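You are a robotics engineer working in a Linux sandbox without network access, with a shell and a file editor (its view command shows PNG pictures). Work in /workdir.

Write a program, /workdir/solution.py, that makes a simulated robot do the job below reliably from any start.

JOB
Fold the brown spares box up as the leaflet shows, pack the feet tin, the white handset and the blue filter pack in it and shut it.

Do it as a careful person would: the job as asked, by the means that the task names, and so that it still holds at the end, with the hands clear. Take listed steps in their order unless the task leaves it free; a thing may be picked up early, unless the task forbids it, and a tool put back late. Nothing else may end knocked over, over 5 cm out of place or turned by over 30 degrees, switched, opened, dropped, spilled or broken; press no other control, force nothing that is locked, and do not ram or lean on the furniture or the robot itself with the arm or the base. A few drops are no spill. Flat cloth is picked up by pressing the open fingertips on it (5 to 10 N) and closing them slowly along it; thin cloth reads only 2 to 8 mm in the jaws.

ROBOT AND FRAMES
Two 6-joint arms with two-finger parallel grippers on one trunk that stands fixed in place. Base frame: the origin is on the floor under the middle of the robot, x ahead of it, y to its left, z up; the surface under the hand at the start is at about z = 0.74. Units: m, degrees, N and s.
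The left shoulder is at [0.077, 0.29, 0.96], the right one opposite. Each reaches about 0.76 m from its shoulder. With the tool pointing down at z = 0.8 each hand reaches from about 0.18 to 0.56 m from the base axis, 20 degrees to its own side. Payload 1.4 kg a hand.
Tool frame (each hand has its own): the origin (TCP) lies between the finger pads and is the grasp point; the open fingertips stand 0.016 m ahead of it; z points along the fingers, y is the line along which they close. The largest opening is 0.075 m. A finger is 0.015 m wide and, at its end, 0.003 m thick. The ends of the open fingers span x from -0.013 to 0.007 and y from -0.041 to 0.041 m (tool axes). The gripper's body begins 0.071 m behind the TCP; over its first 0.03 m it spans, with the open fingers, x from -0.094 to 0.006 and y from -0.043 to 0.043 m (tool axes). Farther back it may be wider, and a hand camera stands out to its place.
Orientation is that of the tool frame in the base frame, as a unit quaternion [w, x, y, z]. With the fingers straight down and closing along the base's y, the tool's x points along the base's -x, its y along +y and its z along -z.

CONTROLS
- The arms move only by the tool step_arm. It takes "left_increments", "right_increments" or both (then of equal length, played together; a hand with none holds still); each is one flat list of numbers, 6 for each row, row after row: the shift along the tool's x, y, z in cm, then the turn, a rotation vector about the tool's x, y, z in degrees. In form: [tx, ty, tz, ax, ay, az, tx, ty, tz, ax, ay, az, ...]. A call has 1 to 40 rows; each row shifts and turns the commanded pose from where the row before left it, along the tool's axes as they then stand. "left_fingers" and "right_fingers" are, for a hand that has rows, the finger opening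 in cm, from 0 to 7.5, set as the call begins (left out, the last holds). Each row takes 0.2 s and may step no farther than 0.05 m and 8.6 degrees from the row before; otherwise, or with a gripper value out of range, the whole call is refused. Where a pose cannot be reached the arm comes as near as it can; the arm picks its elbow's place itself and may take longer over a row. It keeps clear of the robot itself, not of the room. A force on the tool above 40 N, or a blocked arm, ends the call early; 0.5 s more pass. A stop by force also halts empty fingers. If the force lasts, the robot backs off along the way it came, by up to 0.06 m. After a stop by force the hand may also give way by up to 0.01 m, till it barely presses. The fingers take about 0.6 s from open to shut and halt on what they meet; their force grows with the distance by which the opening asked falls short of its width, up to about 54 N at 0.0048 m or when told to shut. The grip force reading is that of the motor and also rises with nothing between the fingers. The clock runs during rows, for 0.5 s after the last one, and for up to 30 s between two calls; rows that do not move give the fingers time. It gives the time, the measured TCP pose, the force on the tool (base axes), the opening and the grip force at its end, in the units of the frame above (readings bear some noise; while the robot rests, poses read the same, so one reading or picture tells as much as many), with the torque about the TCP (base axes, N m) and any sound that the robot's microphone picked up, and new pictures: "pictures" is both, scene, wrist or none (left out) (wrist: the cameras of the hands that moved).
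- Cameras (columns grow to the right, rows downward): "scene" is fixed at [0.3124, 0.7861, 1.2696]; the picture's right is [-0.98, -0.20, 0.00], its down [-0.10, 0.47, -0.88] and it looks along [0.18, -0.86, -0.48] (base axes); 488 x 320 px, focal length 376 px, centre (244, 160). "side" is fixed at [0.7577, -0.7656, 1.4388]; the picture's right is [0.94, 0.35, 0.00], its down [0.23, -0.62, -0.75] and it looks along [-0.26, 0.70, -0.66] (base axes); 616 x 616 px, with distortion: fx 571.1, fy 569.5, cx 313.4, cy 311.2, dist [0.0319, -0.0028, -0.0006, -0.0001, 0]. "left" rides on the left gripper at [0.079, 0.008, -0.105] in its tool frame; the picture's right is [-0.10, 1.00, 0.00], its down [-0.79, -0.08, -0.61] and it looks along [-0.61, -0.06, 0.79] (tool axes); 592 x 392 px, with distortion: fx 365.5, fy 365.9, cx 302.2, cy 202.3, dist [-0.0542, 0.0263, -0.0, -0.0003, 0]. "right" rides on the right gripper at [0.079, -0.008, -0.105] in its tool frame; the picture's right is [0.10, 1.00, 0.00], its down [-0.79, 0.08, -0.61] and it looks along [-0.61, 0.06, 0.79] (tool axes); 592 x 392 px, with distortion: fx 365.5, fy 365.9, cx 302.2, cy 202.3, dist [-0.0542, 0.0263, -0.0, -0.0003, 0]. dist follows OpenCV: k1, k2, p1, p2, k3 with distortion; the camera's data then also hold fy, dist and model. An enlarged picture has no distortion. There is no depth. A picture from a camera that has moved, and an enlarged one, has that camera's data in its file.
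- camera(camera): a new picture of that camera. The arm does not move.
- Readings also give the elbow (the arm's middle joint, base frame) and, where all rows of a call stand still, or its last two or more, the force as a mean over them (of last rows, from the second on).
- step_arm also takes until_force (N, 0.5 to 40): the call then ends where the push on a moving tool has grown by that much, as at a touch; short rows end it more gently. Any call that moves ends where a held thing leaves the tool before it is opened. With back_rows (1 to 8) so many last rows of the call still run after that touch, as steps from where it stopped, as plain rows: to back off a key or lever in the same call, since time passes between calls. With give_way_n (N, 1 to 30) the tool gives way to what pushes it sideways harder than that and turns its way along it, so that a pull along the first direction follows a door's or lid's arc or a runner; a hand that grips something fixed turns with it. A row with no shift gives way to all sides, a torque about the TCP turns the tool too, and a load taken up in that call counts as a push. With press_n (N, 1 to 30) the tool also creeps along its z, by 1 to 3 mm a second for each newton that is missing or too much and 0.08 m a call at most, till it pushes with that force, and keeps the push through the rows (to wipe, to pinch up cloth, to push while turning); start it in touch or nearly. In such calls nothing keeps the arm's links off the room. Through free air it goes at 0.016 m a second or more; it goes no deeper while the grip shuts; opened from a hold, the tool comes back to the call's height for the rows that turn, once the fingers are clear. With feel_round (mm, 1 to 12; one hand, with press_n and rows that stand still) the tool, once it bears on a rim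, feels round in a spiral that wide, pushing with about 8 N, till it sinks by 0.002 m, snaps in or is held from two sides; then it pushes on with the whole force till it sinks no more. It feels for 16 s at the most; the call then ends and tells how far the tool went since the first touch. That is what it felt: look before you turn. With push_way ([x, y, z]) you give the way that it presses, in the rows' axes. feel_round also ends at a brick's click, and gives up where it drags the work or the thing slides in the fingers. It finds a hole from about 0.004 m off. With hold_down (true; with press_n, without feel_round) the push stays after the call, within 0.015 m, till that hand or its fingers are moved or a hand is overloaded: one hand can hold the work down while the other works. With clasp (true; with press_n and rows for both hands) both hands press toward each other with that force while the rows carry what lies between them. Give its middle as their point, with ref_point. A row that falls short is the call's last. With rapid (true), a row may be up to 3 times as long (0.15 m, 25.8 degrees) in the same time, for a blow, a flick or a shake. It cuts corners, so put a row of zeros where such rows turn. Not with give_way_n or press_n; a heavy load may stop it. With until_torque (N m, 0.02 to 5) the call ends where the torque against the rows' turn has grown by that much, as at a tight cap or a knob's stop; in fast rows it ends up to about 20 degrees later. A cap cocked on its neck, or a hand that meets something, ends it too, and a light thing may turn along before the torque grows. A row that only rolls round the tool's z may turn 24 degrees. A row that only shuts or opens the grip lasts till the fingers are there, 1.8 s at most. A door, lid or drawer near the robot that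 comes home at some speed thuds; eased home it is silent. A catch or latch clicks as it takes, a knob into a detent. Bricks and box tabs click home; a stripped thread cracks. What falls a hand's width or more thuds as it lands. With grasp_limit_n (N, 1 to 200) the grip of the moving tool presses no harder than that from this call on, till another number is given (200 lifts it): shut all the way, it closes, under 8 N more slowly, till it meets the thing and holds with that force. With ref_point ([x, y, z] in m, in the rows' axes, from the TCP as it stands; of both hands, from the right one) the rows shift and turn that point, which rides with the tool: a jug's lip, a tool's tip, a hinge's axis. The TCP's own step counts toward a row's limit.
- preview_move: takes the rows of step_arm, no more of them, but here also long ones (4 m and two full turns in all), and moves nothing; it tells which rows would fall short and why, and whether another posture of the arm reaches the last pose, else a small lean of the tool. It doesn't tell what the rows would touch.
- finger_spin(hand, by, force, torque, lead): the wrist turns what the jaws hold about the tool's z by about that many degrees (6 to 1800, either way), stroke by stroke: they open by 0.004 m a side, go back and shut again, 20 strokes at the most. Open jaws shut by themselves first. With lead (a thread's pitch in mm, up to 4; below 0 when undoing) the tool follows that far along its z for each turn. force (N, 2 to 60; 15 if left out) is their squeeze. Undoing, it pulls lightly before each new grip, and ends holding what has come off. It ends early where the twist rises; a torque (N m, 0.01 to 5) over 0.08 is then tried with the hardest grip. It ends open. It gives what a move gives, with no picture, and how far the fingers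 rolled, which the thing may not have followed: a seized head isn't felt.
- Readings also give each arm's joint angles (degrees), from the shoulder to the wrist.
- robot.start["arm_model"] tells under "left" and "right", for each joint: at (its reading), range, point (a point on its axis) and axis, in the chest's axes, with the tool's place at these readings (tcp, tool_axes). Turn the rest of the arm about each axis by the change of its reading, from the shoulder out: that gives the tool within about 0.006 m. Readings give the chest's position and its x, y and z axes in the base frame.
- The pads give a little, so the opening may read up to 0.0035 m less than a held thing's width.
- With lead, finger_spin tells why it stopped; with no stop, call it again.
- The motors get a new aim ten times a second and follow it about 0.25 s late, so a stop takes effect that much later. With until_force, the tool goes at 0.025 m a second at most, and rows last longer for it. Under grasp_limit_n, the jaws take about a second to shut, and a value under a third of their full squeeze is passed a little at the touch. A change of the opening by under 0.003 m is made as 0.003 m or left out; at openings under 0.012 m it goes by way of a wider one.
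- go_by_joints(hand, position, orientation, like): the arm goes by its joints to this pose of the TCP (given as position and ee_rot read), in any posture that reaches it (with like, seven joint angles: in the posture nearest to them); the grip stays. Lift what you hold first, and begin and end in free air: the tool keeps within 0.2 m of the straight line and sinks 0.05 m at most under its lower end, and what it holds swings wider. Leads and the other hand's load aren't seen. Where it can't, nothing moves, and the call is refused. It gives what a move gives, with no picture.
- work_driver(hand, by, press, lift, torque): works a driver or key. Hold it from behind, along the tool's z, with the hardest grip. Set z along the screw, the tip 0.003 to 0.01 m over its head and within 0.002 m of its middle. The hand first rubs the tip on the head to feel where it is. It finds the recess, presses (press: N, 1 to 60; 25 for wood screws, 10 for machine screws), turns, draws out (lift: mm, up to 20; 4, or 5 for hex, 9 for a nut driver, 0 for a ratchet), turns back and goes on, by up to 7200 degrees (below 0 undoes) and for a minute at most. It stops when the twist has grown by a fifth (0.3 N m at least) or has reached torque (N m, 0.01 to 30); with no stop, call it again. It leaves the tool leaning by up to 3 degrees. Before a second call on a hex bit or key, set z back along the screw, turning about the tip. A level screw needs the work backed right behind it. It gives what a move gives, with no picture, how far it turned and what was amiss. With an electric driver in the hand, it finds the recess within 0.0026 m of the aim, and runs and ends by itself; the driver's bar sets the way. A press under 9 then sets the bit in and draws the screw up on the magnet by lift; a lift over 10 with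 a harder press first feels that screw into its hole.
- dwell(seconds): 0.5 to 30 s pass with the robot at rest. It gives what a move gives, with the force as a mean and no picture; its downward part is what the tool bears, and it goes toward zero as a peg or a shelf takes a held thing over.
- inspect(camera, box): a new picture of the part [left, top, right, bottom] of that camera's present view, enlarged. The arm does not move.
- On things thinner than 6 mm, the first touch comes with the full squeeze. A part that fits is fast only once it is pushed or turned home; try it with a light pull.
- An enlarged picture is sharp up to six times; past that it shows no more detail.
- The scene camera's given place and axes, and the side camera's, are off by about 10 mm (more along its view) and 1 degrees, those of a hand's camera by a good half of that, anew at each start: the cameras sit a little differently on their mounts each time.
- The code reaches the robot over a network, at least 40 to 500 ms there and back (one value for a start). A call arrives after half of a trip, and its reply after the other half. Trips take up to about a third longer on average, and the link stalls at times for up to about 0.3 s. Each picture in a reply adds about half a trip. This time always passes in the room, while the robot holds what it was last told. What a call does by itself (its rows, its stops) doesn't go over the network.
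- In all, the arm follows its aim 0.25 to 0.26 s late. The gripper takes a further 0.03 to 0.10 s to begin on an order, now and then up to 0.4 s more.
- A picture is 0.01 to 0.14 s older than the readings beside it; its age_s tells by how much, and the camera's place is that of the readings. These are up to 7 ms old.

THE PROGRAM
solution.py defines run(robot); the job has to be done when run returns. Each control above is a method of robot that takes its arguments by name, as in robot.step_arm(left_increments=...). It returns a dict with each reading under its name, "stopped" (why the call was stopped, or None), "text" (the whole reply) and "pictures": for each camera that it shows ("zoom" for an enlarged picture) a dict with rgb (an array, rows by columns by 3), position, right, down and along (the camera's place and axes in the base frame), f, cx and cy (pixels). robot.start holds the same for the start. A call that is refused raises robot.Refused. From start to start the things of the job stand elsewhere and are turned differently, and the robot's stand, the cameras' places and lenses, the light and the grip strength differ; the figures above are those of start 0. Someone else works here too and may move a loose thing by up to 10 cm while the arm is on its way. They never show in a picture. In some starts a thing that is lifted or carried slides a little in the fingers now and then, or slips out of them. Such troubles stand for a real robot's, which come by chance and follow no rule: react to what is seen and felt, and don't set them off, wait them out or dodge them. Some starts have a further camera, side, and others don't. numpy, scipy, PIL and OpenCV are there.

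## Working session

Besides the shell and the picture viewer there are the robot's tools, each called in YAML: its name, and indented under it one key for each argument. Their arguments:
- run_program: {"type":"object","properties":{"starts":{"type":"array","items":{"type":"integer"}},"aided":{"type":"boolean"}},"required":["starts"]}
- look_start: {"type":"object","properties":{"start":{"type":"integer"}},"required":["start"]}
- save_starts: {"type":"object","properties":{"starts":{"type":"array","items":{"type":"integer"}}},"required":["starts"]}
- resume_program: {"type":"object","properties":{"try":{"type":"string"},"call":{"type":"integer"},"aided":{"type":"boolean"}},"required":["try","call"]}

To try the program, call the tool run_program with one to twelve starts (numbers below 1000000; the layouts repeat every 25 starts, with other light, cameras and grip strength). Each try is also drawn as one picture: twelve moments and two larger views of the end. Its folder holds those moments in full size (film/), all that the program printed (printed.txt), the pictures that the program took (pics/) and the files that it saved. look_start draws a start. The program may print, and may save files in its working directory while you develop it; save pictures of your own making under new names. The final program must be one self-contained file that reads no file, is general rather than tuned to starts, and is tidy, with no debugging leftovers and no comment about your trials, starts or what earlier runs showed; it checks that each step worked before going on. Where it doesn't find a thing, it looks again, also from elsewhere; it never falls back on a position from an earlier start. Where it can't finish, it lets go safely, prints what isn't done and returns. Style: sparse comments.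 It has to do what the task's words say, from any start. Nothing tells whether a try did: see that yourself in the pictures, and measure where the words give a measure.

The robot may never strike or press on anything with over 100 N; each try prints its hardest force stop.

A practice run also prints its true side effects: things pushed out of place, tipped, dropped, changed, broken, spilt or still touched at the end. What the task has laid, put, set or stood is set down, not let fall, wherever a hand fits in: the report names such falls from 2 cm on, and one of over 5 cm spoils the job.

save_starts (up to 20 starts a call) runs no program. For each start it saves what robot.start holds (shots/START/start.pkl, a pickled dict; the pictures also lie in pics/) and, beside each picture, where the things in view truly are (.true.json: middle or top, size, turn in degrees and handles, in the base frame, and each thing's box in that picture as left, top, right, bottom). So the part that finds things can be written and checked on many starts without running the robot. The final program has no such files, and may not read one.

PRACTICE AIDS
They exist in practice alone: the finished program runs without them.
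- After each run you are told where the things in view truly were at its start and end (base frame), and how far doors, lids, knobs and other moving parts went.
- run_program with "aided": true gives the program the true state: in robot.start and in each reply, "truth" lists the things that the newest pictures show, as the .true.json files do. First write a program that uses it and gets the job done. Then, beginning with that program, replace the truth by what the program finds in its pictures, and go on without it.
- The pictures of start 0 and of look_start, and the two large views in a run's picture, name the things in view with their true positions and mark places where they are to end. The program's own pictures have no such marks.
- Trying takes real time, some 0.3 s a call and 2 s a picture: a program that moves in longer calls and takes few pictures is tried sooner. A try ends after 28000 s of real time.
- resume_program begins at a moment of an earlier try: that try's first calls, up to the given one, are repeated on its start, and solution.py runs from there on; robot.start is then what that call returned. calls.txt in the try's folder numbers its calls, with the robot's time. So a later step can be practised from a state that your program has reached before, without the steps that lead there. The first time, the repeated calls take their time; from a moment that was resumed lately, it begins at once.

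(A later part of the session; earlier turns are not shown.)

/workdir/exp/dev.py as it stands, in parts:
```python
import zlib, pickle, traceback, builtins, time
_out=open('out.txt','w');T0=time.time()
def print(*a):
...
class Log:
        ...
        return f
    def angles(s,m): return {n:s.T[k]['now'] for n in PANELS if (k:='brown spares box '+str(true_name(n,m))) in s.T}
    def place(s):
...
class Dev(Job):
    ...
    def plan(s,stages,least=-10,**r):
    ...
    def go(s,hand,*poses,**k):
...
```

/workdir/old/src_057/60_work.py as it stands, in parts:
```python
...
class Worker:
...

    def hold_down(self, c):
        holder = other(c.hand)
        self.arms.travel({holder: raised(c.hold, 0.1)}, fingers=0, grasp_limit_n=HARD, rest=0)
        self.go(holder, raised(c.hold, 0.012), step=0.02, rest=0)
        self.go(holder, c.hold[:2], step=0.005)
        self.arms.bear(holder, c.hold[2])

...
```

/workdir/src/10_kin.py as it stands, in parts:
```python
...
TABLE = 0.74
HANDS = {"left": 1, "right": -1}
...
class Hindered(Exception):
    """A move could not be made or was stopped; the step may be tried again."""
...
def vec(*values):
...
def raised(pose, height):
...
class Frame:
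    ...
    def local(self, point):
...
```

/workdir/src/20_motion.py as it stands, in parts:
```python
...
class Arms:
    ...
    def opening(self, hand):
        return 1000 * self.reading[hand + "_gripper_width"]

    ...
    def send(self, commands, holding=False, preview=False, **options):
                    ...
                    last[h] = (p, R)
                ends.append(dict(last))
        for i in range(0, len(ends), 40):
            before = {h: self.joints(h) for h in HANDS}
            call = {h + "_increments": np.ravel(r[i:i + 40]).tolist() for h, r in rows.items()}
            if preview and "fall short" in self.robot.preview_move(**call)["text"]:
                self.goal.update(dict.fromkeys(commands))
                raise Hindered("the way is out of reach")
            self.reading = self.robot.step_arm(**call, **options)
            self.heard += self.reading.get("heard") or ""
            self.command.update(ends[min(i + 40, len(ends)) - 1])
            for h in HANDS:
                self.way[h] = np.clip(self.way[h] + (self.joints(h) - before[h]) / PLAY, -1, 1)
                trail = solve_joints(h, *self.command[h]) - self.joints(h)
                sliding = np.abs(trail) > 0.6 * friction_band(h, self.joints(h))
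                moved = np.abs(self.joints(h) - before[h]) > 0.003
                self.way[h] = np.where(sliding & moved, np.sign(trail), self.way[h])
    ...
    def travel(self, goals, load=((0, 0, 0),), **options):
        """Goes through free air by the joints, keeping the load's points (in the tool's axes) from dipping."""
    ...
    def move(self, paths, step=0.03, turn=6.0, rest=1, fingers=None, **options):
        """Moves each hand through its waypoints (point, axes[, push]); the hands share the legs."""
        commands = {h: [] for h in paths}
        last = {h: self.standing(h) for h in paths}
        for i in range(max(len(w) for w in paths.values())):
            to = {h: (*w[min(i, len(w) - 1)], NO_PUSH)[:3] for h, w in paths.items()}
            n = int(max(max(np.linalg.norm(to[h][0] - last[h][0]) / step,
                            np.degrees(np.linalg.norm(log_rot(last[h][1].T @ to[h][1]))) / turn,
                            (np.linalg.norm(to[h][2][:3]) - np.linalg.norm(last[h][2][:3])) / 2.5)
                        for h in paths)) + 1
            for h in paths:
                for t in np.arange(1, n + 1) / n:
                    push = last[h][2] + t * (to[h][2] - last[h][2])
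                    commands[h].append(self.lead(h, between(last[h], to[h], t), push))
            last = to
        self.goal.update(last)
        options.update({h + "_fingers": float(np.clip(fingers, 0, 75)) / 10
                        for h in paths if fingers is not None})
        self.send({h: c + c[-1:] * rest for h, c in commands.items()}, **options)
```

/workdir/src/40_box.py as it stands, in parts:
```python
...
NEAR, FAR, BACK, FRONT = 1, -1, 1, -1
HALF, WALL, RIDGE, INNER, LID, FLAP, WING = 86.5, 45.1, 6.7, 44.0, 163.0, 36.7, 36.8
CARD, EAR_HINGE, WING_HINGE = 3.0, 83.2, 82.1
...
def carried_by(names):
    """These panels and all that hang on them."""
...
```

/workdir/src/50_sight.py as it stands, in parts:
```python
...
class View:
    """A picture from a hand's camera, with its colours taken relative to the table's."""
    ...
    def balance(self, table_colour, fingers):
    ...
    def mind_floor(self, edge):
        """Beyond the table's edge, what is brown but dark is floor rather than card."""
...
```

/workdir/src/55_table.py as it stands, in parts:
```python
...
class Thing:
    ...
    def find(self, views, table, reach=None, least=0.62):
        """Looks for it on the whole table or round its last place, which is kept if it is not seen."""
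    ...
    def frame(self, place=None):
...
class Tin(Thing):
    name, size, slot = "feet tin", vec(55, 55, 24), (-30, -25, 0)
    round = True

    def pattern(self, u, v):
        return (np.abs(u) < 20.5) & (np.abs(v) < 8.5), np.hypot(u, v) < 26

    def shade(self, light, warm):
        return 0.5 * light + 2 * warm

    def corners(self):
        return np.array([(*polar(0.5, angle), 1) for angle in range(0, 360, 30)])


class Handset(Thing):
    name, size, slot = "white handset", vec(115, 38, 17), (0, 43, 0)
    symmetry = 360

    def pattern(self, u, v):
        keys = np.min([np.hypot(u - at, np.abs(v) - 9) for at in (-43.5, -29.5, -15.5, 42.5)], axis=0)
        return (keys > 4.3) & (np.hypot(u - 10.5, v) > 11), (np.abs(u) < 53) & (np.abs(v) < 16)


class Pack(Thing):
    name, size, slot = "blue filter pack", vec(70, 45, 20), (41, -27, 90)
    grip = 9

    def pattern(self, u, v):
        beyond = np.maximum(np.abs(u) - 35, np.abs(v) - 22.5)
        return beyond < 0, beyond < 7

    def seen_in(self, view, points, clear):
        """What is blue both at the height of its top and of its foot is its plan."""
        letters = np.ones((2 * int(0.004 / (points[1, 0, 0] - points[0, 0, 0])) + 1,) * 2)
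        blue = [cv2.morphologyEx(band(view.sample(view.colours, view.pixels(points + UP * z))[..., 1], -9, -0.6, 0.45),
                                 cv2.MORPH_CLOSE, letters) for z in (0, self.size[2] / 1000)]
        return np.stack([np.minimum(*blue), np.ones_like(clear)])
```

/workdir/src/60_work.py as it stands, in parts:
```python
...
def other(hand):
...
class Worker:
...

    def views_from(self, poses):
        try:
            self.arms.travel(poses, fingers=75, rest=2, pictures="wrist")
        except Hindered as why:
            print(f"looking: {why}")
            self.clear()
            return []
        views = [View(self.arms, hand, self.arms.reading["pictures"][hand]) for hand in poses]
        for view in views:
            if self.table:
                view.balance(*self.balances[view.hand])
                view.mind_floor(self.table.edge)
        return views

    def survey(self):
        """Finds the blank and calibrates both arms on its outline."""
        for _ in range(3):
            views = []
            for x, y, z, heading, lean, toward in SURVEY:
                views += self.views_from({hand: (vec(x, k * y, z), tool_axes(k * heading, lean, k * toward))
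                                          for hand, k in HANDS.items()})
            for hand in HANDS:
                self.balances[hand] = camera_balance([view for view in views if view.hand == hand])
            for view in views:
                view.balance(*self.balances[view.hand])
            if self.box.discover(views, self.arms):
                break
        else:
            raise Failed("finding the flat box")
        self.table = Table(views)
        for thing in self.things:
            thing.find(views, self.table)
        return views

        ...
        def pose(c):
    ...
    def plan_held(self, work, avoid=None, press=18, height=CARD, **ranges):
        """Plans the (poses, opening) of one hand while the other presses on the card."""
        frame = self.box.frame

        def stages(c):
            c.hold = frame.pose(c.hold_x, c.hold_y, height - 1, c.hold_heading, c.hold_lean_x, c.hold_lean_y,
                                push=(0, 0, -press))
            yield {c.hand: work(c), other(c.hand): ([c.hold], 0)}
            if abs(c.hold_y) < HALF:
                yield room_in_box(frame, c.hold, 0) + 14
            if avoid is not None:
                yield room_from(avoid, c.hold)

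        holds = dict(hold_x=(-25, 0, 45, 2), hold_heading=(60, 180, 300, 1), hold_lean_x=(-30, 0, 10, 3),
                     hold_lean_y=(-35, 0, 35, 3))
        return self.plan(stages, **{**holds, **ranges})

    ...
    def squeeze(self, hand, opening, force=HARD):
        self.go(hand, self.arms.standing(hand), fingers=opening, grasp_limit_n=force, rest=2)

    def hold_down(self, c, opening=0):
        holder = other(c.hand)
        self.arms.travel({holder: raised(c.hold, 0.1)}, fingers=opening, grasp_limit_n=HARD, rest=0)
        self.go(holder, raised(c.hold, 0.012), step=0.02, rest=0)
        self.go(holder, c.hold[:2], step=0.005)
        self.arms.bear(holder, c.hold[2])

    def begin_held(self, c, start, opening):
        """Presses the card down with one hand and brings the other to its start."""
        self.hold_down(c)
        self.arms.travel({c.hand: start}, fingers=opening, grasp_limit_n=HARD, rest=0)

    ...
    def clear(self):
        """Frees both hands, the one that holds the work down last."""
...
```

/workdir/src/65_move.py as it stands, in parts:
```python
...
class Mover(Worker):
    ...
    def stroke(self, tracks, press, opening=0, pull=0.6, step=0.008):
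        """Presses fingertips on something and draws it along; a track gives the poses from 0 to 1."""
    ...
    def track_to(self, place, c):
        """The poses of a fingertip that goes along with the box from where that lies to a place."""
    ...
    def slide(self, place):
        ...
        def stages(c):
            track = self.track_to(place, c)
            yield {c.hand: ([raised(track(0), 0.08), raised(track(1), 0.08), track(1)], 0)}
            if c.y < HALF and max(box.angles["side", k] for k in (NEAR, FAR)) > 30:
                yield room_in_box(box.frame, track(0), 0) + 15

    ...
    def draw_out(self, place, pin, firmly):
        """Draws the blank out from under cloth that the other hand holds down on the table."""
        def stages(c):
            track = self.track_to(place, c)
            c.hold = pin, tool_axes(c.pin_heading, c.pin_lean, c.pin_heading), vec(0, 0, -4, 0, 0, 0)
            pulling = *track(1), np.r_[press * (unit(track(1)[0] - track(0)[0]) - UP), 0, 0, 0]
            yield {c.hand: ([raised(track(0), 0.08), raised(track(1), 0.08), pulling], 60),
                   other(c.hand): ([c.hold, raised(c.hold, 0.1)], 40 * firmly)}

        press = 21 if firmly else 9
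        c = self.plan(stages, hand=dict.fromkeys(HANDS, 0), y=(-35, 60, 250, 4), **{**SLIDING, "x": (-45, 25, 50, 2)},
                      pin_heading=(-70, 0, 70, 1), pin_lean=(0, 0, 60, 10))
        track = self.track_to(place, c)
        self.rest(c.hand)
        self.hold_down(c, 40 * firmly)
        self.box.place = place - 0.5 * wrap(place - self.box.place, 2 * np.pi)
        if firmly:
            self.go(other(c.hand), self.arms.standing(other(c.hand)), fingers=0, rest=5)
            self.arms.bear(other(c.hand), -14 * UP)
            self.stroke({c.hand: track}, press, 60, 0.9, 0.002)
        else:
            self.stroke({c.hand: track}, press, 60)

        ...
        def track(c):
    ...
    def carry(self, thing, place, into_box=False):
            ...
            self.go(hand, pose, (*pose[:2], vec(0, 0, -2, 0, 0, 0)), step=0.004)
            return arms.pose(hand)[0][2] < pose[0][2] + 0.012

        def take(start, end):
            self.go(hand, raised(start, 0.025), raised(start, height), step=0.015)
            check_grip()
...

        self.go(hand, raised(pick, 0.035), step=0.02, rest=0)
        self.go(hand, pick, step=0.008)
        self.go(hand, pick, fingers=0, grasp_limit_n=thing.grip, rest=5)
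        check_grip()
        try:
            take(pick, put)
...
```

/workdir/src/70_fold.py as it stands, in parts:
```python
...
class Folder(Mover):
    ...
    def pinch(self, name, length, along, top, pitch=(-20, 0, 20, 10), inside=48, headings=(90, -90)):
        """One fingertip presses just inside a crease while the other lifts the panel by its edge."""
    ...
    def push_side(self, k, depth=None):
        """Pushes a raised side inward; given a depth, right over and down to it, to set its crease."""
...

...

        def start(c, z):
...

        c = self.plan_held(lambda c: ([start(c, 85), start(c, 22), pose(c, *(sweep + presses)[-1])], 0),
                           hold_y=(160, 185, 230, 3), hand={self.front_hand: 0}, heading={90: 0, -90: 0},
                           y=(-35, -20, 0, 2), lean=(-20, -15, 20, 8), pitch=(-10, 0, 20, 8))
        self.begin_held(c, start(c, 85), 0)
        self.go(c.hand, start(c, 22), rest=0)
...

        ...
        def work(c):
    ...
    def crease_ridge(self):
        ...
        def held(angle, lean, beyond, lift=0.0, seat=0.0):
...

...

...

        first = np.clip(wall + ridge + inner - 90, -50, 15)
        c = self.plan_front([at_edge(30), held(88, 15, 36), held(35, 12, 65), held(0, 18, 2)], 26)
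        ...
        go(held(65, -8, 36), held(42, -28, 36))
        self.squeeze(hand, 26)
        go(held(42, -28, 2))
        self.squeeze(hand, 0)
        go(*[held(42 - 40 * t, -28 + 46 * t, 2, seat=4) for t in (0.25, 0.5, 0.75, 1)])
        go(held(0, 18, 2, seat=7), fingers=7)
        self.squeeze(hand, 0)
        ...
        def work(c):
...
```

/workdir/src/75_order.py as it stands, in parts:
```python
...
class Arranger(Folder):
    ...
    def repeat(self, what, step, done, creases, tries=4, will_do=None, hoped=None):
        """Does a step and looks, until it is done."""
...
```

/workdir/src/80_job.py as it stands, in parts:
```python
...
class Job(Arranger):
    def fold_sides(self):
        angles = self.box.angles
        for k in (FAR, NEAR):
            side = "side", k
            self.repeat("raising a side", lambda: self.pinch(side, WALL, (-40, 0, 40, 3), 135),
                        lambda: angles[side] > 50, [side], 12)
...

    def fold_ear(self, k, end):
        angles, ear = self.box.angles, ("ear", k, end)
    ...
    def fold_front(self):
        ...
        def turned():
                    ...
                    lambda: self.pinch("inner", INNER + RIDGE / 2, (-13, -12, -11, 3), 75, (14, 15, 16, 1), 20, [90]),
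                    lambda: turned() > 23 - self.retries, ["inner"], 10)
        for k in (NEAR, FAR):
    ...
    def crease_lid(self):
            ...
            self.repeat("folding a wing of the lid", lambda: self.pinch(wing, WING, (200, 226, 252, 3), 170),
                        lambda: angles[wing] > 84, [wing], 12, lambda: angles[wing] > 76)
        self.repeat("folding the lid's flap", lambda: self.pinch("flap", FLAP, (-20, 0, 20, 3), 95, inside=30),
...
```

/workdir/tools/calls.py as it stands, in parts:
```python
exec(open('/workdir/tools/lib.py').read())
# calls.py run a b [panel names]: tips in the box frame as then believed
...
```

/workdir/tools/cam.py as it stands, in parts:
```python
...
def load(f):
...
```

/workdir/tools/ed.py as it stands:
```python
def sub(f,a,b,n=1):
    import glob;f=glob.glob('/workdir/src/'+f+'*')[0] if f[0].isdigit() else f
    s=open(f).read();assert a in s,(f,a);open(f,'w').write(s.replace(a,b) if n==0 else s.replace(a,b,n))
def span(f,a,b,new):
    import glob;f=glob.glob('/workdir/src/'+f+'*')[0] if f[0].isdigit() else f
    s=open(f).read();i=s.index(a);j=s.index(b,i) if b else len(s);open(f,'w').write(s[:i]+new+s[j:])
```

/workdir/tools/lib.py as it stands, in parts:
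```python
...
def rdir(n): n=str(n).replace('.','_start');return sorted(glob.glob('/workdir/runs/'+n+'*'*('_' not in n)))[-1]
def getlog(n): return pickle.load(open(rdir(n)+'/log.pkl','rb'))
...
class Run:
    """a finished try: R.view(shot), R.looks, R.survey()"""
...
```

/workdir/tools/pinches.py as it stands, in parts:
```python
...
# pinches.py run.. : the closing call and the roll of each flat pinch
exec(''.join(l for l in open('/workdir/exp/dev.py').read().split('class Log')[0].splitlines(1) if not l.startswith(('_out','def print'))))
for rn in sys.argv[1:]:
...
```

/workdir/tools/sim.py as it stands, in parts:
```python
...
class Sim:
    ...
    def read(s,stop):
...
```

View /workdir/runs/060_start35/film.png

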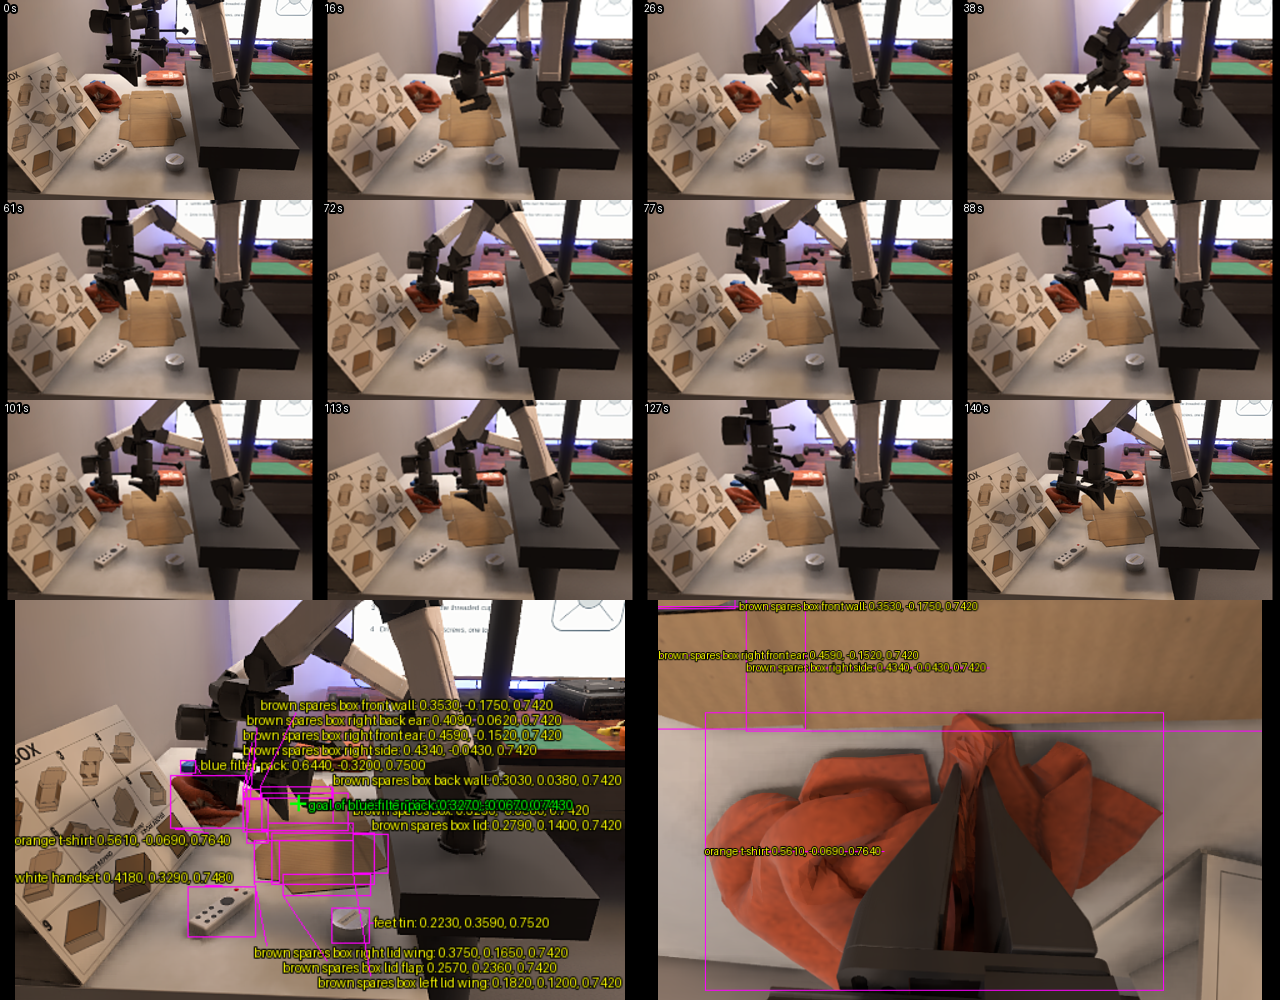

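```bash
cd /workdir && export OMP_NUM_THREADS=1; python3 tools/calls.py 060.35 16 60 | cut -c1-150; cat tools/lib.py
```

```text
16 l -50.4,422.6,189.7 ln-0,-0 w75.0 g0 F2,-1,-0 
17 r -167.0,-2.9,101.1 ln-9,3 w0.0(0) g38 F3,-2,0 
18 r -166.0,-2.3,15.6 ln-9,2 w0.0 g38 F-0,1,1 
19 r -169.6,-0.4,6.5 ln-10,3 w0.0 g38 F1,-0,2 
20 r -170.1,-2.0,6.6 ln-10,3 w0.0 g38 F-0,0,2 
21 l -34.1,146.5,93.5 ln0,-0 w60.0(60) g0 F2,2,0 
22 l -33.1,146.1,15.0 ln0,-0 w60.0 g0 F0,0,0 
23 l -33.4,146.4,0.6 ln0,-0 w60.0 g0 F-3,2,13 
24 l -1.8,135.3,1.4 ln2,-1 w59.8 g0 F-7,1,9 
25 l -8.8,134.5,104.0 ln1,-1 w60.0 g0 F0,0,-1 
26 l -12.9,204.4,112.3 ln1,-1 w60.0 g0 F-2,-0,-1 
27 r -168.9,-2.3,6.3 ln-10,3 w0.0 g38 F-1,1,1 
28 r -167.1,-1.1,99.8 ln-11,3 w0.0 g38 F-1,0,-2 
29 l -13.3,179.7,191.5 ln-0,-0 w75.0(75) g0 F1,2,-1 r -48.8,-137.5,192.0 ln0,0 w75.0(75) g0 F-2,1,0 
30 l -42.6,335.0,191.8 ln-0,-0 w75.0(75) g0 F-2,-2,1 r 1.6,-219.5,191.7 ln-0,-0 w75.0(75) g0 F-2,1,0 
31 l -50.6,424.1,190.2 ln-0,0 w75.0 g0 F2,0,-1 
32 r -83.5,-40.3,191.6 ln0,0 w75.0(75) g0 F4,-2,-2 
33 r -179.4,-15.9,99.1 ln-2,1 w40.0(40) g0 F4,-2,-1 
34 r -167.0,-19.7,12.6 ln1,-0 w40.0 g0 F-1,1,1 
35 r -169.9,-18.4,6.5 ln0,0 w40.0 g0 F1,0,2 
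36 r -165.9,-19.9,2.0 ln1,-0 w40.0 g0 F-3,2,3 
37 r -166.0,-19.7,1.9 ln1,-0 w5.8(0) g52 F-3,2,2 
38 r -164.9,-19.7,-2.9 ln1,-0 w5.8 g54 F-3,1,14 
39 l 9.7,149.0,96.2 ln-1,-1 w60.0(60) g0 F0,-0,0 
40 l 17.6,155.6,15.6 ln1,1 w60.0 g0 F1,0,1 
41 l 15.3,154.9,0.2 ln0,0 w60.0 g0 F-1,0,25 
42 l 18.3,155.8,-0.2 ln1,0 w60.0 g0 F-5,-3,24 
43 l 17.5,156.7,-0.3 ln1,0 w60.0 g0 F-3,-1,22 
44 l 18.2,151.1,0.7 ln1,-1 w74.5(75) g0 F-3,-3,22 
45 l 36.6,170.8,66.8 ln6,4 w75.0 g0 F-0,-1,-1 
46 r -166.2,-19.1,1.7 ln0,0 w5.8 g53 F-3,1,4 
47 r -166.2,-19.1,1.7 ln0,-0 w35.7(36) g0 F-2,1,1 
48 r -172.2,-18.1,102.6 ln-1,1 w35.8 g0 F5,-2,-0 
50 l -13.8,180.2,190.7 ln0,0 w75.0(75) g0 F1,-1,-1 r -49.8,-137.9,191.8 ln-0,-0 w74.8(75) g0 F-1,1,1 
51 l -43.1,335.7,191.6 ln0,0 w75.0(75) g0 F-3,-1,1 r 0.6,-219.8,192.0 ln-0,-0 w74.8(75) g0 F-2,1,1 
52 l -50.7,421.6,190.3 ln-0,0 w75.0 g0 F1,-1,-0 
53 r -75.9,-46.0,191.2 ln0,0 w74.8(75) g0 F4,-2,-2 
54 r -171.3,-4.9,101.0 ln-11,-0 w39.8(40) g0 F2,-1,-1 
55 r -170.4,-4.8,15.3 ln-11,-0 w39.8 g0 F1,-0,2 
56 r -172.4,-4.2,5.4 ln-11,-0 w39.8 g0 F1,0,2 
57 r -168.2,-5.0,3.3 ln-10,-0 w39.8 g0 F-0,0,2 
58 r -168.1,-4.6,3.3 ln-10,-0 w7.5(0) g35 F1,0,4 
59 r -167.4,-4.9,-1.6 ln-10,-0 w7.3 g35 F-1,1,14 
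60 l -22.6,225.5,94.8 ln0,-0 w60.0(60) g0 F0,0,1 
import sys,glob,pickle,json
sys.path.insert(0,'/workdir/tools')
for _f in sorted(glob.glob('/workdir/src/[0-8]*.py')): exec(compile(open(_f).read(),_f,'exec'))
np.set_printoptions(precision=2,suppress=True,linewidth=200)
from mont import mont
from cam import load,truth
def q2R(q): return Rotation.from_quat([q[1],q[2],q[3],q[0]]).as_matrix()
def rdir(n): n=str(n).replace('.','_start');return sorted(glob.glob('/workdir/runs/'+n+'*'*('_' not in n)))[-1]
def getlog(n): return pickle.load(open(rdir(n)+'/log.pkl','rb'))
def rpose(r,h): R=q2R(r[h+'_ee_rot']);return np.array(r[h+'_position'])+R@TIP,R
class FakeArms(Arms):
    def __init__(s,cal): s.cal=dict(cal);s.way={};s.goal={h:None for h in HANDS}
class Run:
    """a finished try: R.view(shot), R.looks, R.survey()"""
    def __init__(s,n):
        s.dir=rdir(n);s.__dict__.update(pickle.load(open(s.dir+'/looks.pkl','rb')));s.log=getlog(n);s.arms=FakeArms(s.cal);s.file={}
        import zlib;m=[pickle.loads(zlib.decompress(x)) for x in list(pickle.load(open(s.dir+'/marks.pkl','rb')).values())[:1]];s.edge=m[0]['table'][0] if m and 'table' in m[0] else None
        for h in HANDS:
            F=sorted(glob.glob(s.dir+f'/pics/*_{h}.png'),key=lambda f:int(f.split('/')[-1].split('_')[0]));S=[x for x in s.shots if x['hand']==h]
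            for x,f in zip(S,F[len(F)-len(S):]): s.file[x['n'],h]=f
    def view(s,x,bal=True):
        s.arms.reading=s.log[x['i']][2];s.arms.way[x['hand']]=x['way'];c=load(s.file[x['n'],x['hand']]);v=View(s.arms,x['hand'],c);v.rgb=c['rgb']
        if bal: v.balance(*s.balances[v.hand])
        if bal and s.edge: v.mind_floor(s.edge)
        return v
    def survey(s): return [s.view(x) for x in s.shots[:2*len(SURVEY)]]
def overlay(v,box,k=2,col=(0,255,0),im=None):
    im=cv2.resize(v.rgb,None,fx=k,fy=k,interpolation=cv2.INTER_CUBIC) if im is None else im
    P,_,o,i=Shape(box.angles).outline(box.frame.local(v.place()[0]))
    for p in v.pixels(box.frame.world(P[o|i])): cv2.circle(im,tuple(np.clip((p+.5)*k,-9,9999).astype(int).tolist()),0 if k<2 else 1,col,-1)
    return im
```

```bash
cd /workdir && export OMP_NUM_THREADS=1 && cat > /tmp/e1.py <<'EOF'
exec(open('/workdir/tools/ed.py').read())
# holder may stand on two fingertips
sub('60','yield {c.hand: work(c), other(c.hand): ([c.hold], 0)}','yield {c.hand: work(c), other(c.hand): ([c.hold], c.spread)}')
sub('60','''                     hold_lean_y=(-35, 0, 35, 3))''','''                     hold_lean_y=(-35, 0, 35, 3), spread={0: 0})''')
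sub('60','def hold_down(self, c, opening=0):','def hold_down(self, c):')
sub('60','self.arms.travel({holder: raised(c.hold, 0.1)}, fingers=opening,','self.arms.travel({holder: raised(c.hold, 0.1)}, fingers=c.spread,')
sub('65','([c.hold, raised(c.hold, 0.1)], 40 * firmly)}','([c.hold, raised(c.hold, 0.1)], c.spread)}')
span('65','        c = self.plan(stages, hand=dict.fromkeys(HANDS, 0), y=(-35, 60','        track = self.track_to(place, c)\n        self.rest','''        c = self.plan(stages, hand=dict.fromkeys(HANDS, 0), x=(-60, 25, 50, 2), y=(-35, 60, 250, 4),
                      heading=(-110, 0, 110, 4), lean=(0, 0, 45, 15), pin_heading=(-100, 0, 100, 1),
                      pin_lean=(0, 0, 60, 10), spread={40 * firmly: 0})
''')
sub('65','self.hold_down(c, 40 * firmly)','self.hold_down(c)')
span('70','        c = self.plan_held(lambda c: ([start(c, 85), start(c, 22)','        self.begin_held(c, start(c, 85), 0)','''        # Two fingertips on the lid keep the box from turning.
        c = self.plan_held(lambda c: ([start(c, 85), start(c, 22), pose(c, *(sweep + presses)[-1])], 0),
                           press=min(22 + 3 * self.retries, 28), spread={65: 0}, hold_heading={180: 0},
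                           hold_y=(170, 185, 240, 3), hold_lean_y={0: 0}, hand={self.front_hand: 0},
                           heading={90: 0, -90: 0}, y=(-35, -20, 0, 2), lean=(-20, -15, 20, 8), pitch=(-10, 0, 20, 8))
''')
span('70','        self.squeeze(hand, 26)\n        go(held(42, -28, 2))','        go(held(0, 18, 2, seat=7), fingers=7)','''        beyond = 1.5
        for opening in (26, 14, 14):
            self.squeeze(hand, opening)
            go(held(42, -28, beyond))
            if overhang() > 2.3:
                beyond -= min(overhang() - 1, 4)
                go(held(42, -28, beyond))
            self.squeeze(hand, 0)
            go(*[held(42 - 40 * t, -28 + 46 * t, 2, seat=4) for t in (0.25, 0.5, 0.75, 1)])
            if overhang() < 3.7 or beyond < -5:
                break
            beyond -= 2
            go(held(21, -5, 4), held(42, -28, 4))
''')
sub('70','''        first = np.clip(wall + ridge + inner - 90, -50, 15)''','''        def overhang():
            return np.linalg.norm(frame.local(self.arms.pose(hand)[0])[::2] - (0, CARD / 2)) - WALL

        first = np.clip(wall + ridge + inner - 90, -50, 15)''')
EOF
python3 /tmp/e1.py && cat > /tmp/t1.py <<'EOF'
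exec(open('/workdir/tools/lib.py').read())
exec(open('/workdir/exp/dev.py').read().replace("open('out.txt','w')","sys.stdout"))
VERBOSE=1
class Stop(Exception): pass
for run,call,place,pin in (('060.35',32,(.279,-.068,95.6),(.481,-.08)),('059.20',28,(.284,-.101,99.9),(.487,-.161)),('059.20',59,(.277,-.108,103.2),(.493,-.164))):
    STATE=pickle.load(open(rdir(run)+'/marks.pkl','rb'))[call]
    robot=SimpleNamespace(start=getlog(run)[call][2],Refused=Stop)
    J=Dev(robot)
    def stop(*a): raise Stop
    J.rest=stop
    for seed in range(3):
        try: J.draw_out(vec(place[0],place[1],np.radians(place[2])),vec(*pin,TABLE+.004),call!=28)
        except (Stop,Cramped): pass
EOF
python3 /tmp/t1.py
```

```text
  plan draw_out left x=6 y=146 heading=-20 lean=0 pin_heading=-0.64 pin_lean=2 40 room=-6
  plan draw_out left x=-60 y=127 heading=-14 lean=0 pin_heading=28 pin_lean=23 40 room=6
  plan draw_out left x=-8 y=86 heading=-52 lean=0 pin_heading=-50 pin_lean=0.43 40 room=-6
  plan draw_out left x=-59 y=81 heading=-0.89 lean=0 pin_heading=13 pin_lean=11 0 room=25
  plan draw_out left x=-46 y=85 heading=-27 lean=0 pin_heading=24 pin_lean=11 0 room=25
  plan draw_out left x=-50 y=55 heading=34 lean=0 pin_heading=21 pin_lean=11 0 room=25
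  plan draw_out left x=-37 y=58 heading=-51 lean=0 pin_heading=6 pin_lean=0.25 40 room=-6
  plan draw_out left x=-34 y=59 heading=-53 lean=0 pin_heading=-0.21 pin_lean=0 40 room=-6
  plan draw_out left x=-32 y=47 heading=-55 lean=0 pin_heading=5 pin_lean=0.37 40 room=-6
```

```bash
cd /workdir && export OMP_NUM_THREADS=1 && cat > /tmp/e2.py <<'EOF'
exec(open('/workdir/tools/ed.py').read())
sub('65','pulling = *track(1), np.r_[press * (unit','pulling = *track(1), np.r_[c.press * (unit')
sub('65','        press = 21 if firmly else 9\n','')
sub('65','pin_lean=(0, 0, 60, 10), spread={40 * firmly: 0})','pin_lean=(0, 0, 60, 10), spread={40 * firmly: 0}, press=(9, 21, 21, 25) if firmly else {9: 0})')
sub('65','self.stroke({c.hand: track}, press, 60, 0.9, 0.002)','self.stroke({c.hand: track}, c.press, 60, 0.9, 0.002)')
sub('65','self.stroke({c.hand: track}, press, 60)','self.stroke({c.hand: track}, c.press, 60)')
EOF
python3 /tmp/e2.py; python3 /tmp/t1.py; sed -n '/^def camera_balance/,/^$/p' src/50_sight.py; cat > /tmp/t2.py <<'EOF'
exec(open('/workdir/tools/lib.py').read())
for d in sorted(glob.glob('runs/0[56][079]_start*')):
    n=d[5:].replace('_start','.')
    try: R=Run(n)
    except Exception as e: continue
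    A=R.arms;o=[]
    for i,(nm,k,r) in enumerate(R.log):
        if nm=='step_arm' and k.get('grasp_limit_n') in(20,9):
            for h in HANDS:
                if k.get(h+'_fingers')==0 and R.log[i-1][2][h+'_gripper_width']>.07:
                    A.reading=R.log[i-1][2];A.way[h]=np.zeros(6);p,M=A.pose(h)
                    o.append('z%.1f,l%.0f,w%.0f'%(1000*(p[2]-TABLE),np.degrees(np.arccos(-M[2,2])),1000*r[h+'_gripper_width']))
    if o: print(n,*o)
EOF
python3 /tmp/t2.py
```

```text
  plan draw_out left x=-60 y=145 heading=-20 lean=0 pin_heading=27 pin_lean=22 40 press=16 room=20
  plan draw_out left x=-60 y=164 heading=-22 lean=0 pin_heading=18 pin_lean=7 40 press=15 room=21
  plan draw_out left x=-60 y=125 heading=44 lean=0 pin_heading=37 pin_lean=11 40 press=13 room=25
  plan draw_out left x=-52 y=88 heading=-19 lean=0 pin_heading=36 pin_lean=10 0 9 room=25
  plan draw_out left x=-45 y=108 heading=-31 lean=0 pin_heading=58 pin_lean=2 0 9 room=25
  plan draw_out left x=-46 y=94 heading=-29 lean=0 pin_heading=7 pin_lean=11 0 9 room=25
  plan draw_out left x=-60 y=51 heading=-87 lean=0 pin_heading=-71 pin_lean=1 40 press=13 room=21
  plan draw_out left x=-60 y=62 heading=-89 lean=4 pin_heading=8 pin_lean=3 40 press=14 room=16
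  plan draw_out left x=-60 y=76 heading=-28 lean=0 pin_heading=43 pin_lean=11 40 press=12 room=19
def camera_balance(views):
    """The table's colour in a camera, and the outlines of the fingers, which are dark in every view."""
    colour = np.median([view.table_colour() for view in views], axis=0)
    dark = np.percentile([view.colours[..., 0] for view in views], 85, axis=0) < colour[0] - 0.8
    fingers = cv2.dilate(cv2.erode(np.uint8(dark), np.ones((3, 3))), np.ones((11, 11)))
    return colour, list(cv2.findContours(fingers, cv2.RETR_EXTERNAL, cv2.CHAIN_APPROX_TC89_L1)[0])
Traceback (most recent call last):
  File "/tmp/t2.py", line 10, in <module>
    if k.get(h+'_fingers')==0 and R.log[i-1][2][h+'_gripper_width']>.07:
                                  ~~~~~~~~~~~~~^^^^^^^^^^^^^^^^^^^^
KeyError: 'left_gripper_width'
```

```bash
cd /workdir && export OMP_NUM_THREADS=1 && sed -i "s/    A=R.arms;o=\[\]/    A=R.arms;o=[];R.log=[x for x in R.log if x[0]!='preview_move']/" /tmp/t2.py && python3 /tmp/t2.py; grep -il "someone\|moved" runs/060_start*/printed.txt | head; python3 tools/calls.py 060.41 738 745 | cut -c1-170;  python3 - <<'EOF'
exec(open('/workdir/tools/lib.py').read())
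# when are things moved by the other person?
for d in sorted(glob.glob('runs/0[56][0789]_start*')):
    n=d[5:].replace('_start','.')
    try: L=getlog(n)
    except Exception: continue
    last={};prev=None
    for i,(nm,k,r) in enumerate(L):
        if 'left_position' not in r: continue
        for t in r.get('truth',[]):
            if t['name'] in('feet tin','white handset','blue filter pack','brown spares box'):
                c=np.array(t['centre']);o=last.get(t['name'])
                if o is not None and np.linalg.norm(c-o[0])>.015:
                    ds=[min(np.linalg.norm(np.array(x[2][h+'_position'])-o[0]) for h in HANDS) for x in L[o[1]:i+1] if 'left_position' in x[2]]
                    if (min(ds[:-1])>.045 and 'box' not in t['name']): print(n,t['name'],o[1],i,'moved %.0f'%(1000*np.linalg.norm(c-o[0])),'hand dist',np.round(ds[-4:],3))
                last[t['name']]=c,i
EOF
```

```text
057.0 z5.6,l0,w54 z3.5,l1,w54 z7.3,l40,w39 z7.2,l20,w45
057.17 z3.1,l0,w53 z1.9,l1,w38
057.6 z5.2,l0,w54 z6.2,l0,w54 z8.3,l34,w38
057.9 z5.7,l16,w53 z8.2,l6,w38
059.11 z7.0,l6,w38 z6.5,l25,w54 z7.7,l7,w38 z7.0,l19,w45 z6.5,l9,w38 z7.9,l6,w47 z8.9,l5,w47 z8.2,l6,w47 z9.2,l7,w47 z9.9,l8,w48 z9.8,l6,w47
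059.12 z5.9,l0,w54 z7.8,l15,w53 z6.8,l5,w38 z6.5,l14,w44 z6.3,l16,w44
059.15 z3.9,l0,w54 z4.1,l0,w54 z8.9,l5,w38 z3.0,l40,w44
059.17 z3.7,l0,w54 z2.8,l0,w54
059.18 z4.9,l1,w38 z4.0,l1,w54 z4.0,l1,w54 z1.5,l1,w54 z7.0,l8,w38 z10.2,l40,w45 z5.9,l7,w44 z20.2,l14,w53 z3.6,l3,w44 z18.6,l18,w39
059.22 z4.1,l0,w44 z4.7,l0,w54 z8.5,l8,w38 z8.7,l15,w44
059.23 z5.6,l5,w38 z4.3,l1,w38
059.3 z2.2,l1,w54 z2.3,l0,w54 z3.2,l6,w38 z9.6,l24,w44
060.11 z6.2,l6,w38 z5.8,l25,w54 z5.5,l5,w38 z6.4,l15,w45
060.23 z6.1,l8,w38 z6.2,l0,w53 z9.8,l5,w38 z4.9,l15,w44
060.38 z5.0,l0,w53 z8.1,l6,w38 z6.9,l30,w44 z7.0,l34,w44
060.41 z19.4,l1,w14 z5.4,l1,w24 z6.4,l0,w56
060.47 z4.1,l1,w44 z2.4,l0,w54 z6.0,l8,w38 z6.4,l14,w44
738 l 21.1,-355.2,137.3 ln-0,-0 w74.5(75) g0 F3,2,0 
739 l -25.8,-394.1,105.5 ln-1,-1 w74.5(75) g0 F0,-1,2 
740 l -27.1,-367.5,40.0 ln0,0 w74.5 g0 F-0,-1,0 
741 l -30.9,-367.5,19.4 ln-1,0 w74.0 g0 F3,1,8 
742 l -37.2,-368.6,6.8 ln-2,-1 w14.3(0) g0 F-1,0,0 
743 l -36.9,-369.1,6.9 ln-2,-1 w14.3 g0 F1,1,-0 
744 l -37.0,-369.5,7.0 ln-2,-1 w44.3(44) g0 F-0,-0,0 
745 l -40.6,-369.5,98.1 ln-3,-1 w44.3 g0 F-0,1,-0 
057.6 feet tin 701 703 moved 18 hand dist [0.05 0.07]
057.9 white handset 1241 1243 moved 158 hand dist [0.05 0.15]
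057.9 feet tin 1576 1578 moved 43 hand dist [0.3 0.3]
057.9 white handset 1576 1578 moved 53 hand dist [0.35 0.31]
058.0 blue filter pack 106 108 moved 147 hand dist [0.05 0.14]
058.16 white handset 56 58 moved 276 hand dist [0.08 0.22]
058.8 blue filter pack 70 72 moved 128 hand dist [0.05 0.12]
058.9 white handset 58 60 moved 57 hand dist [0.08 0.02]
058.9 white handset 76 78 moved 54 hand dist [0.06 0.03]
059.11 feet tin 1409 1411 moved 23 hand dist [0.15 0.14]
059.11 white handset 1409 1411 moved 23 hand dist [0.15 0.15]
059.11 blue filter pack 1409 1411 moved 23 hand dist [0.16 0.15]
059.11 feet tin 1486 1488 moved 32 hand dist [0.15 0.14]
059.11 blue filter pack 1486 1488 moved 28 hand dist [0.15 0.15]
059.11 feet tin 1493 1495 moved 28 hand dist [0.18 0.21]
059.11 white handset 1493 1495 moved 29 hand dist [0.16 0.2 ]
059.11 blue filter pack 1493 1495 moved 29 hand dist [0.19 0.22]
059.12 white handset 1125 1127 moved 15 hand dist [0.09 0.1 ]
059.18 feet tin 1468 1470 moved 52 hand dist [0.32 0.11]
059.18 white handset 1468 1470 moved 46 hand dist [0.37 0.12]
059.18 feet tin 1512 1514 moved 23 hand dist [0.06 0.05]
059.18 white handset 1562 1564 moved 33 hand dist [0.08 0.05]
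059.18 white handset 1631 1633 moved 31 hand dist [0.22 0.22]
059.18 white handset 1633 1635 moved 47 hand dist [0.21 0.21]
059.18 white handset 1635 1637 moved 80 hand dist [0.22 0.22]
059.18 blue filter pack 1635 1637 moved 39 hand dist [0.07 0.07]
059.18 white handset 1637 1639 moved 45 hand dist [0.14 0.14]
059.18 white handset 1663 1665 moved 58 hand dist [0.18 0.18]
059.18 white handset 1665 1667 moved 84 hand dist [0.17 0.17]
059.18 white handset 1667 1669 moved 71 hand dist [0.17 0.17]
059.22 white handset 1435 1437 moved 17 hand dist [0.09 0.09]
059.22 white handset 1437 1439 moved 17 hand dist [0.08 0.08]
060.41 feet tin 739 740 moved 28 hand dist [0.12 0.05]
060.41 feet tin 740 741 moved 36 hand dist [0.06 0.04]
060.41 feet tin 741 742 moved 30 hand dist [0.07 0.06]
```

```bash
cd /workdir && export OMP_NUM_THREADS=1 && cat > /tmp/e3.py <<'EOF'
exec(open('/workdir/tools/ed.py').read())
span('60','    def views_from(self, poses):','    def survey(self):','''    def newest_views(self, hands):
        views = [View(self.arms, hand, self.arms.reading["pictures"][hand]) for hand in hands]
        for view in views:
            if self.table:
                view.balance(*self.balances[view.hand])
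                view.mind_floor(self.table.edge)
        return views

    def views_from(self, poses):
        try:
            self.arms.travel(poses, fingers=75, rest=2, pictures="wrist")
        except Hindered as why:
            print(f"looking: {why}")
            self.clear()
            return []
        return self.newest_views(poses)

''')
span('65','        self.go(hand, raised(pick, 0.035), step=0.02, rest=0)','        self.go(hand, pick, fingers=0, grasp_limit_n=thing.grip','''        aimed = thing.place.copy()
        self.go(hand, raised(pick, 0.035), step=0.02, rest=2, pictures="wrist")
        if thing.find(self.newest_views([hand]), self.table, 0.06, 0.68) and np.hypot(*(thing.place - aimed)[:2]) > 0.01:
            raise Hindered(f"the {thing.name} has been moved")
        thing.place = aimed
        self.go(hand, pick, step=0.006)
        if arms.pose(hand)[0][2] > pick[0][2] + 0.008:
            raise Hindered(f"the fingers do not pass the {thing.name}")
''')
span('80','        for k in (FAR, NEAR):\n            side = "side", k\n            self.repeat("raising a side"','    def fold_ear(','''
        def lift(k):
            self.pinch(("side", k), WALL, (-40, 0, 40, 3), 135)

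        def set_upright(k):
            if angles["side", k] < 68 and self.retries % 2:
                lift(k)
            else:
                self.push_side(k, max(20 - 2.5 * self.retries, 15))

        for k in (FAR, NEAR):
            self.repeat("raising a side", lambda: lift(k), lambda: angles["side", k] > 50, [("side", k)], 14)
        for k in (FAR, NEAR):
            self.repeat("setting a side upright", lambda: set_upright(k), lambda: angles["side", k] > 82,
                        carried_by([("side", k)]), 5, lambda: angles["side", k] > 70)

''')
sub('80','lambda: angles[wing] > 84, [wing], 12,','lambda: angles[wing] > 84, [wing], 16,')
sub('80','lambda: turned() > 23 - self.retries, ["inner"], 10)','lambda: turned() > max(23 - self.retries, 15), ["inner"], 12)')
EOF
python3 /tmp/e3.py; for s in 23 11 38; do echo "-- $s"; sed -n '/== ears/,$p' runs/060_start$s/out.txt | grep -v "folding\|lifting" | cut -c1-170; done; python3 tools/brief.py 060 23 11 38 41 47 32
```

```text
-- 23
== ears 309 24min
389 setting > at=442,117,-90.4 sN=85   
402 setting > at=442,116,-90.3 sF=88   
415 crease_ridge > front=19 ridge=42   
   STOP [('roll_front', 1666)] +455  the held thing left the tool; the commanded pose is
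   heard click, click
440 roll_front > at=443,117,-90.0 front=82 ridge=93 inner=96 !front=89 !ridge=89 !inner=90 !sN=89  
482 spread_sides > at=443,116,-90.2 front=90 ridge=90 inner=90 sN=90 eNf=90 sF=90 eFf=90   
== front 495 37min
== creased 658 48min
660 slide 426,68,-90.0 > at=427,67,-90.3   
669 fetch > at=428,66,-90.3  tin=453,86,18 
685 fetch >   hand=427,23,-180 
  plan carry right lean=-40 tilt=-6 0 0 along=0.88 0 room=-74
702 fetch >   pack=569,-272,117 
711 fetch > at=428,65,-90.3  pack=383,84,90 
== packed 726 53min
726 raise_back_wall > at=427,68,-90.3 eNb=88 eFb=96   
726 raise_back_wall > at=425,68,-91.6 back=26 flap=52   
745 shut_lid > at=426,83,-91.5 back=85 lid=95 flap=59 !flap=87 !eFb=89 tin=451,102,16 hand=424,38,-180 pack=381,100,88 
== shut 773 58min
end 09:13 10:11 773 cpu 123 at=425,81,-91.3 front=89 ridge=89 inner=90 back=87 lid=93 flap=87 sN=89 wN=88 eNf=90 eNb=89 sF=89 wF=88 eFf=90 eFb=89
-- 11
== ears 273 21min
275 park >   hand=415,327,2 
351 setting > at=391,89,-90.0 sN=85   
364 setting > at=392,90,-90.0 sF=87   
377 crease_ridge > at=392,89,-90.0 front=22 ridge=43 !ridge=49 !eFb=89  
   heard click, click
402 roll_front > at=392,91,-89.7 front=90 ridge=81 inner=107 !ridge=89 !inner=90 !sN=89  
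439 spread_sides > at=392,90,-89.8 ridge=90 inner=90 sN=90 sF=90 eFf=90   
== front 452 33min
534 slide 386,100,-92.0 > at=382,104,-92.0   
== creased 689 47min
701 tin=635,345,120
701 fetch > at=378,102,-92.5  tin=406,120,46 
718 fetch > at=377,102,-92.5  hand=373,54,-3 
  plan carry right lean=0.32 tilt=-6 0 180 along=-0.3 0 room=-184
735 fetch >   pack=522,-301,90 
743 fetch > at=378,102,-92.6  pack=339,116,88 
== packed 759 52min
759 raise_back_wall > at=378,102,-92.5 eNb=89 eFb=87   
759 raise_back_wall > at=376,102,-93.9 back=18 lid=7 flap=48 !back=24 !lid=-0  
778 shut_lid > at=375,107,-94.0 back=95 lid=85 flap=69 !at-2,-4,-0.3 !back=87 !lid=93 !flap=87  
== shut 806 57min
end 09:14 10:11 806 cpu 127 at=377,111,-93.7 front=89 ridge=89 inner=90 back=87 lid=93 flap=87 sN=89 wN=89 eNf=90 eNb=89 sF=89 wF=88 eFf=90 eFb=89
-- 38
== ears 299 23min
346 setting > at=422,115,-89.6 sN=88   
359 setting > sF=88   
372 crease_ridge > front=23 ridge=37 !ridge=45  
   STOP [('roll_front', 1670)] +414  the held thing left the tool; the commanded pose is
   heard click, click
397 roll_front > at=420,116,-89.3 front=81 ridge=75 inner=88 !front=89 !ridge=89 !eFf=90  agree 0.80/4
437 spread_sides > at=421,115,-89.5 front=90 ridge=90 inner=90 sN=90 sF=90 eFf=90   agree 0.84/4
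== front 450 36min
== creased 599 46min
603 fetch >   tin=448,136,180 agree 0.84/4
619 fetch >   hand=417,68,180!410,66,-1 agree 0.85/4
   STOP [('carry', 1429)] +641  the held thing left the tool; the commanded pose is
packing the blue filter pack: the blue filter pack is not in the jaws
636 fetch >    
649 fetch > at=418,112,-90.3  pack=377,138,-90!373,142,89 agree 0.84/4
== packed 665 50min
665 raise_back_wall > at=418,111,-90.4 eNb=94   agree 0.85/4
665 raise_back_wall > at=416,111,-91.8 back=20 lid=2 flap=50 !flap=54  
684 shut_lid > at=416,110,-91.7 back=90 lid=90 flap=19 !flap=87 !eNb=89 !eFb=89 hand=410,64,-2 
== shut 712 56min
end 09:13 10:09 712 cpu 122 at=416,110,-92.1 front=89 ridge=89 inner=90 back=87 lid=93 flap=87 sN=89 wN=89 eNf=90 eNb=89 sF=89 wF=87 eFf=90 eFb=89
23 park:. / / STOP sF18 sF34 [ a pose is out of the left h] sF35 / sF54 / sN18 [ left hand out of reach, app] sN35 sN60 sF77,eFf-2 sF88,eFf-10,eFb-11 sN85,eNf-11,eNb-14 sN73,eNb88 sF76,eFb85 eFb87,!eFb92 sF71,eFb92,!eFb96 sN69,eNf87 eFf89 i9 i10 i16,!i12 . i22,!i17 sN85 sF88 front19 STOP roll:front82,i96,!front89,!i90,!sN89 front90,i90,sN90,eNf90,sF90,eFf90 wF18 wF37 wF83 wF88 wN12 wN32 wN77 wN86 f16 f37
11 / sF15 sF29 sF60 / sN16 sN31 P sN58 sF87,eFf-8,eFb-9 sN85,eNf-10,eNb-12 sN84,eNb11 sN69,eNb90 sF71,eFb82 eFb87 eFb97 sN66,eNf90 sF73,eFf80 sF72,eFf88 park:. i8 i12 i17,!i13 i23,!i18 sN85 sF87 front22,!eFb89 roll:front90,i107,!i90,!sN89 i90,sN90,sF90,eFf90 wF5 wF16,!wF21 wF33,!wF38 wF81 wF89 / wN12 wN16,!wN21 wN37 wN79 wN29 wN77 wN88 f19 f37
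38 / . . . sF11 sF30 sF62 / sN16 sN30 sN57 sF82 sF87,eFf-9,eFb-9 sN88,eNf-15,eNb-16 sN77,eNb89 sF78,eFb87 sF72,eFb88,!eFb92 sN75,eNf90 eFf85 i10 i17,!i12 i25,!i17 sN88 sF88 front23 STOP roll:front81,i88,!front89,!eFf90 front90,i90,sN90,sF90,eFf90 wF18 wF37 wF86 wN19 wN38 wN83 wN90 f19 f37
41 / sF17 STOP sF43,!sF32 sF12 / sF27 sF59 / sN10 sN22 sN35 sN59 sF58 sF86,eFf-10,eFb-7 sN85,eNf-9,eNb-14 / sN86,eNb6 sN68,eNb88 sF79,eFb77 sF70,eFb88 sN67,eNf89 eFf87 i7 i11,!i7 i16,!i10 i18,!i13 i26,!i18 sN87 sF87 front20,!front24 roll:front91,!i93 front90,i90,sN90,eNf90,sF90,eFf90 wF13,!wF19 wF26,!wF36 wF85 / wN10,!wN4 wN12 wN9,!wN14 / wN26,!wN32 wN76 wN85 f8,!f15 f16,!f23 f29,!f34
47 park:. / sF17 sF36,!sF32 sF64 / sN13 sN30 sN55 sF80,eFf2 sF92,eFf-23,eFb-23 sN78 sN92,eNf-35,eNb-36 sN80,eNb91 sF81,eFb84 eFb90 sN76,eNf89 sF77,eFf88 i9 i14 i21 sN88 sF92 front24 roll:front82,i97,!front89,!i89 front90,i90,sN90,eNf90,sF90,eFf90 wF14 wF31 wF84 wF91 . wN2 . wN5 wN15 wN33 wN68 wN81 wN90 f21 f41
32 / . sF3 sF17 sF33 sF65 . sN13 sN30 sN63 sF88,eFf-11,eFb-12 sN84,eNf-7,eNb-8 sN70,eNb91 sF73,eFb82 sF72,eFb87,!eFb91 sF71,eFb97 sN67,eNf90 sF72,eFf80 sF71,eFf91 P i8,!i3 P i9,!i4 P !i5 P i14,!i10 P i17,!i11 P i22,!i14 sN84 sF88 front16,!front21,!i44 STOP [ the wall has not rolled ove] roll:front54,i100,!i73 STOP roll:front50,i74 [ the wall has not rolled ove] roll:front52,i85,!i73 roll:i90,!i73 STOP
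```

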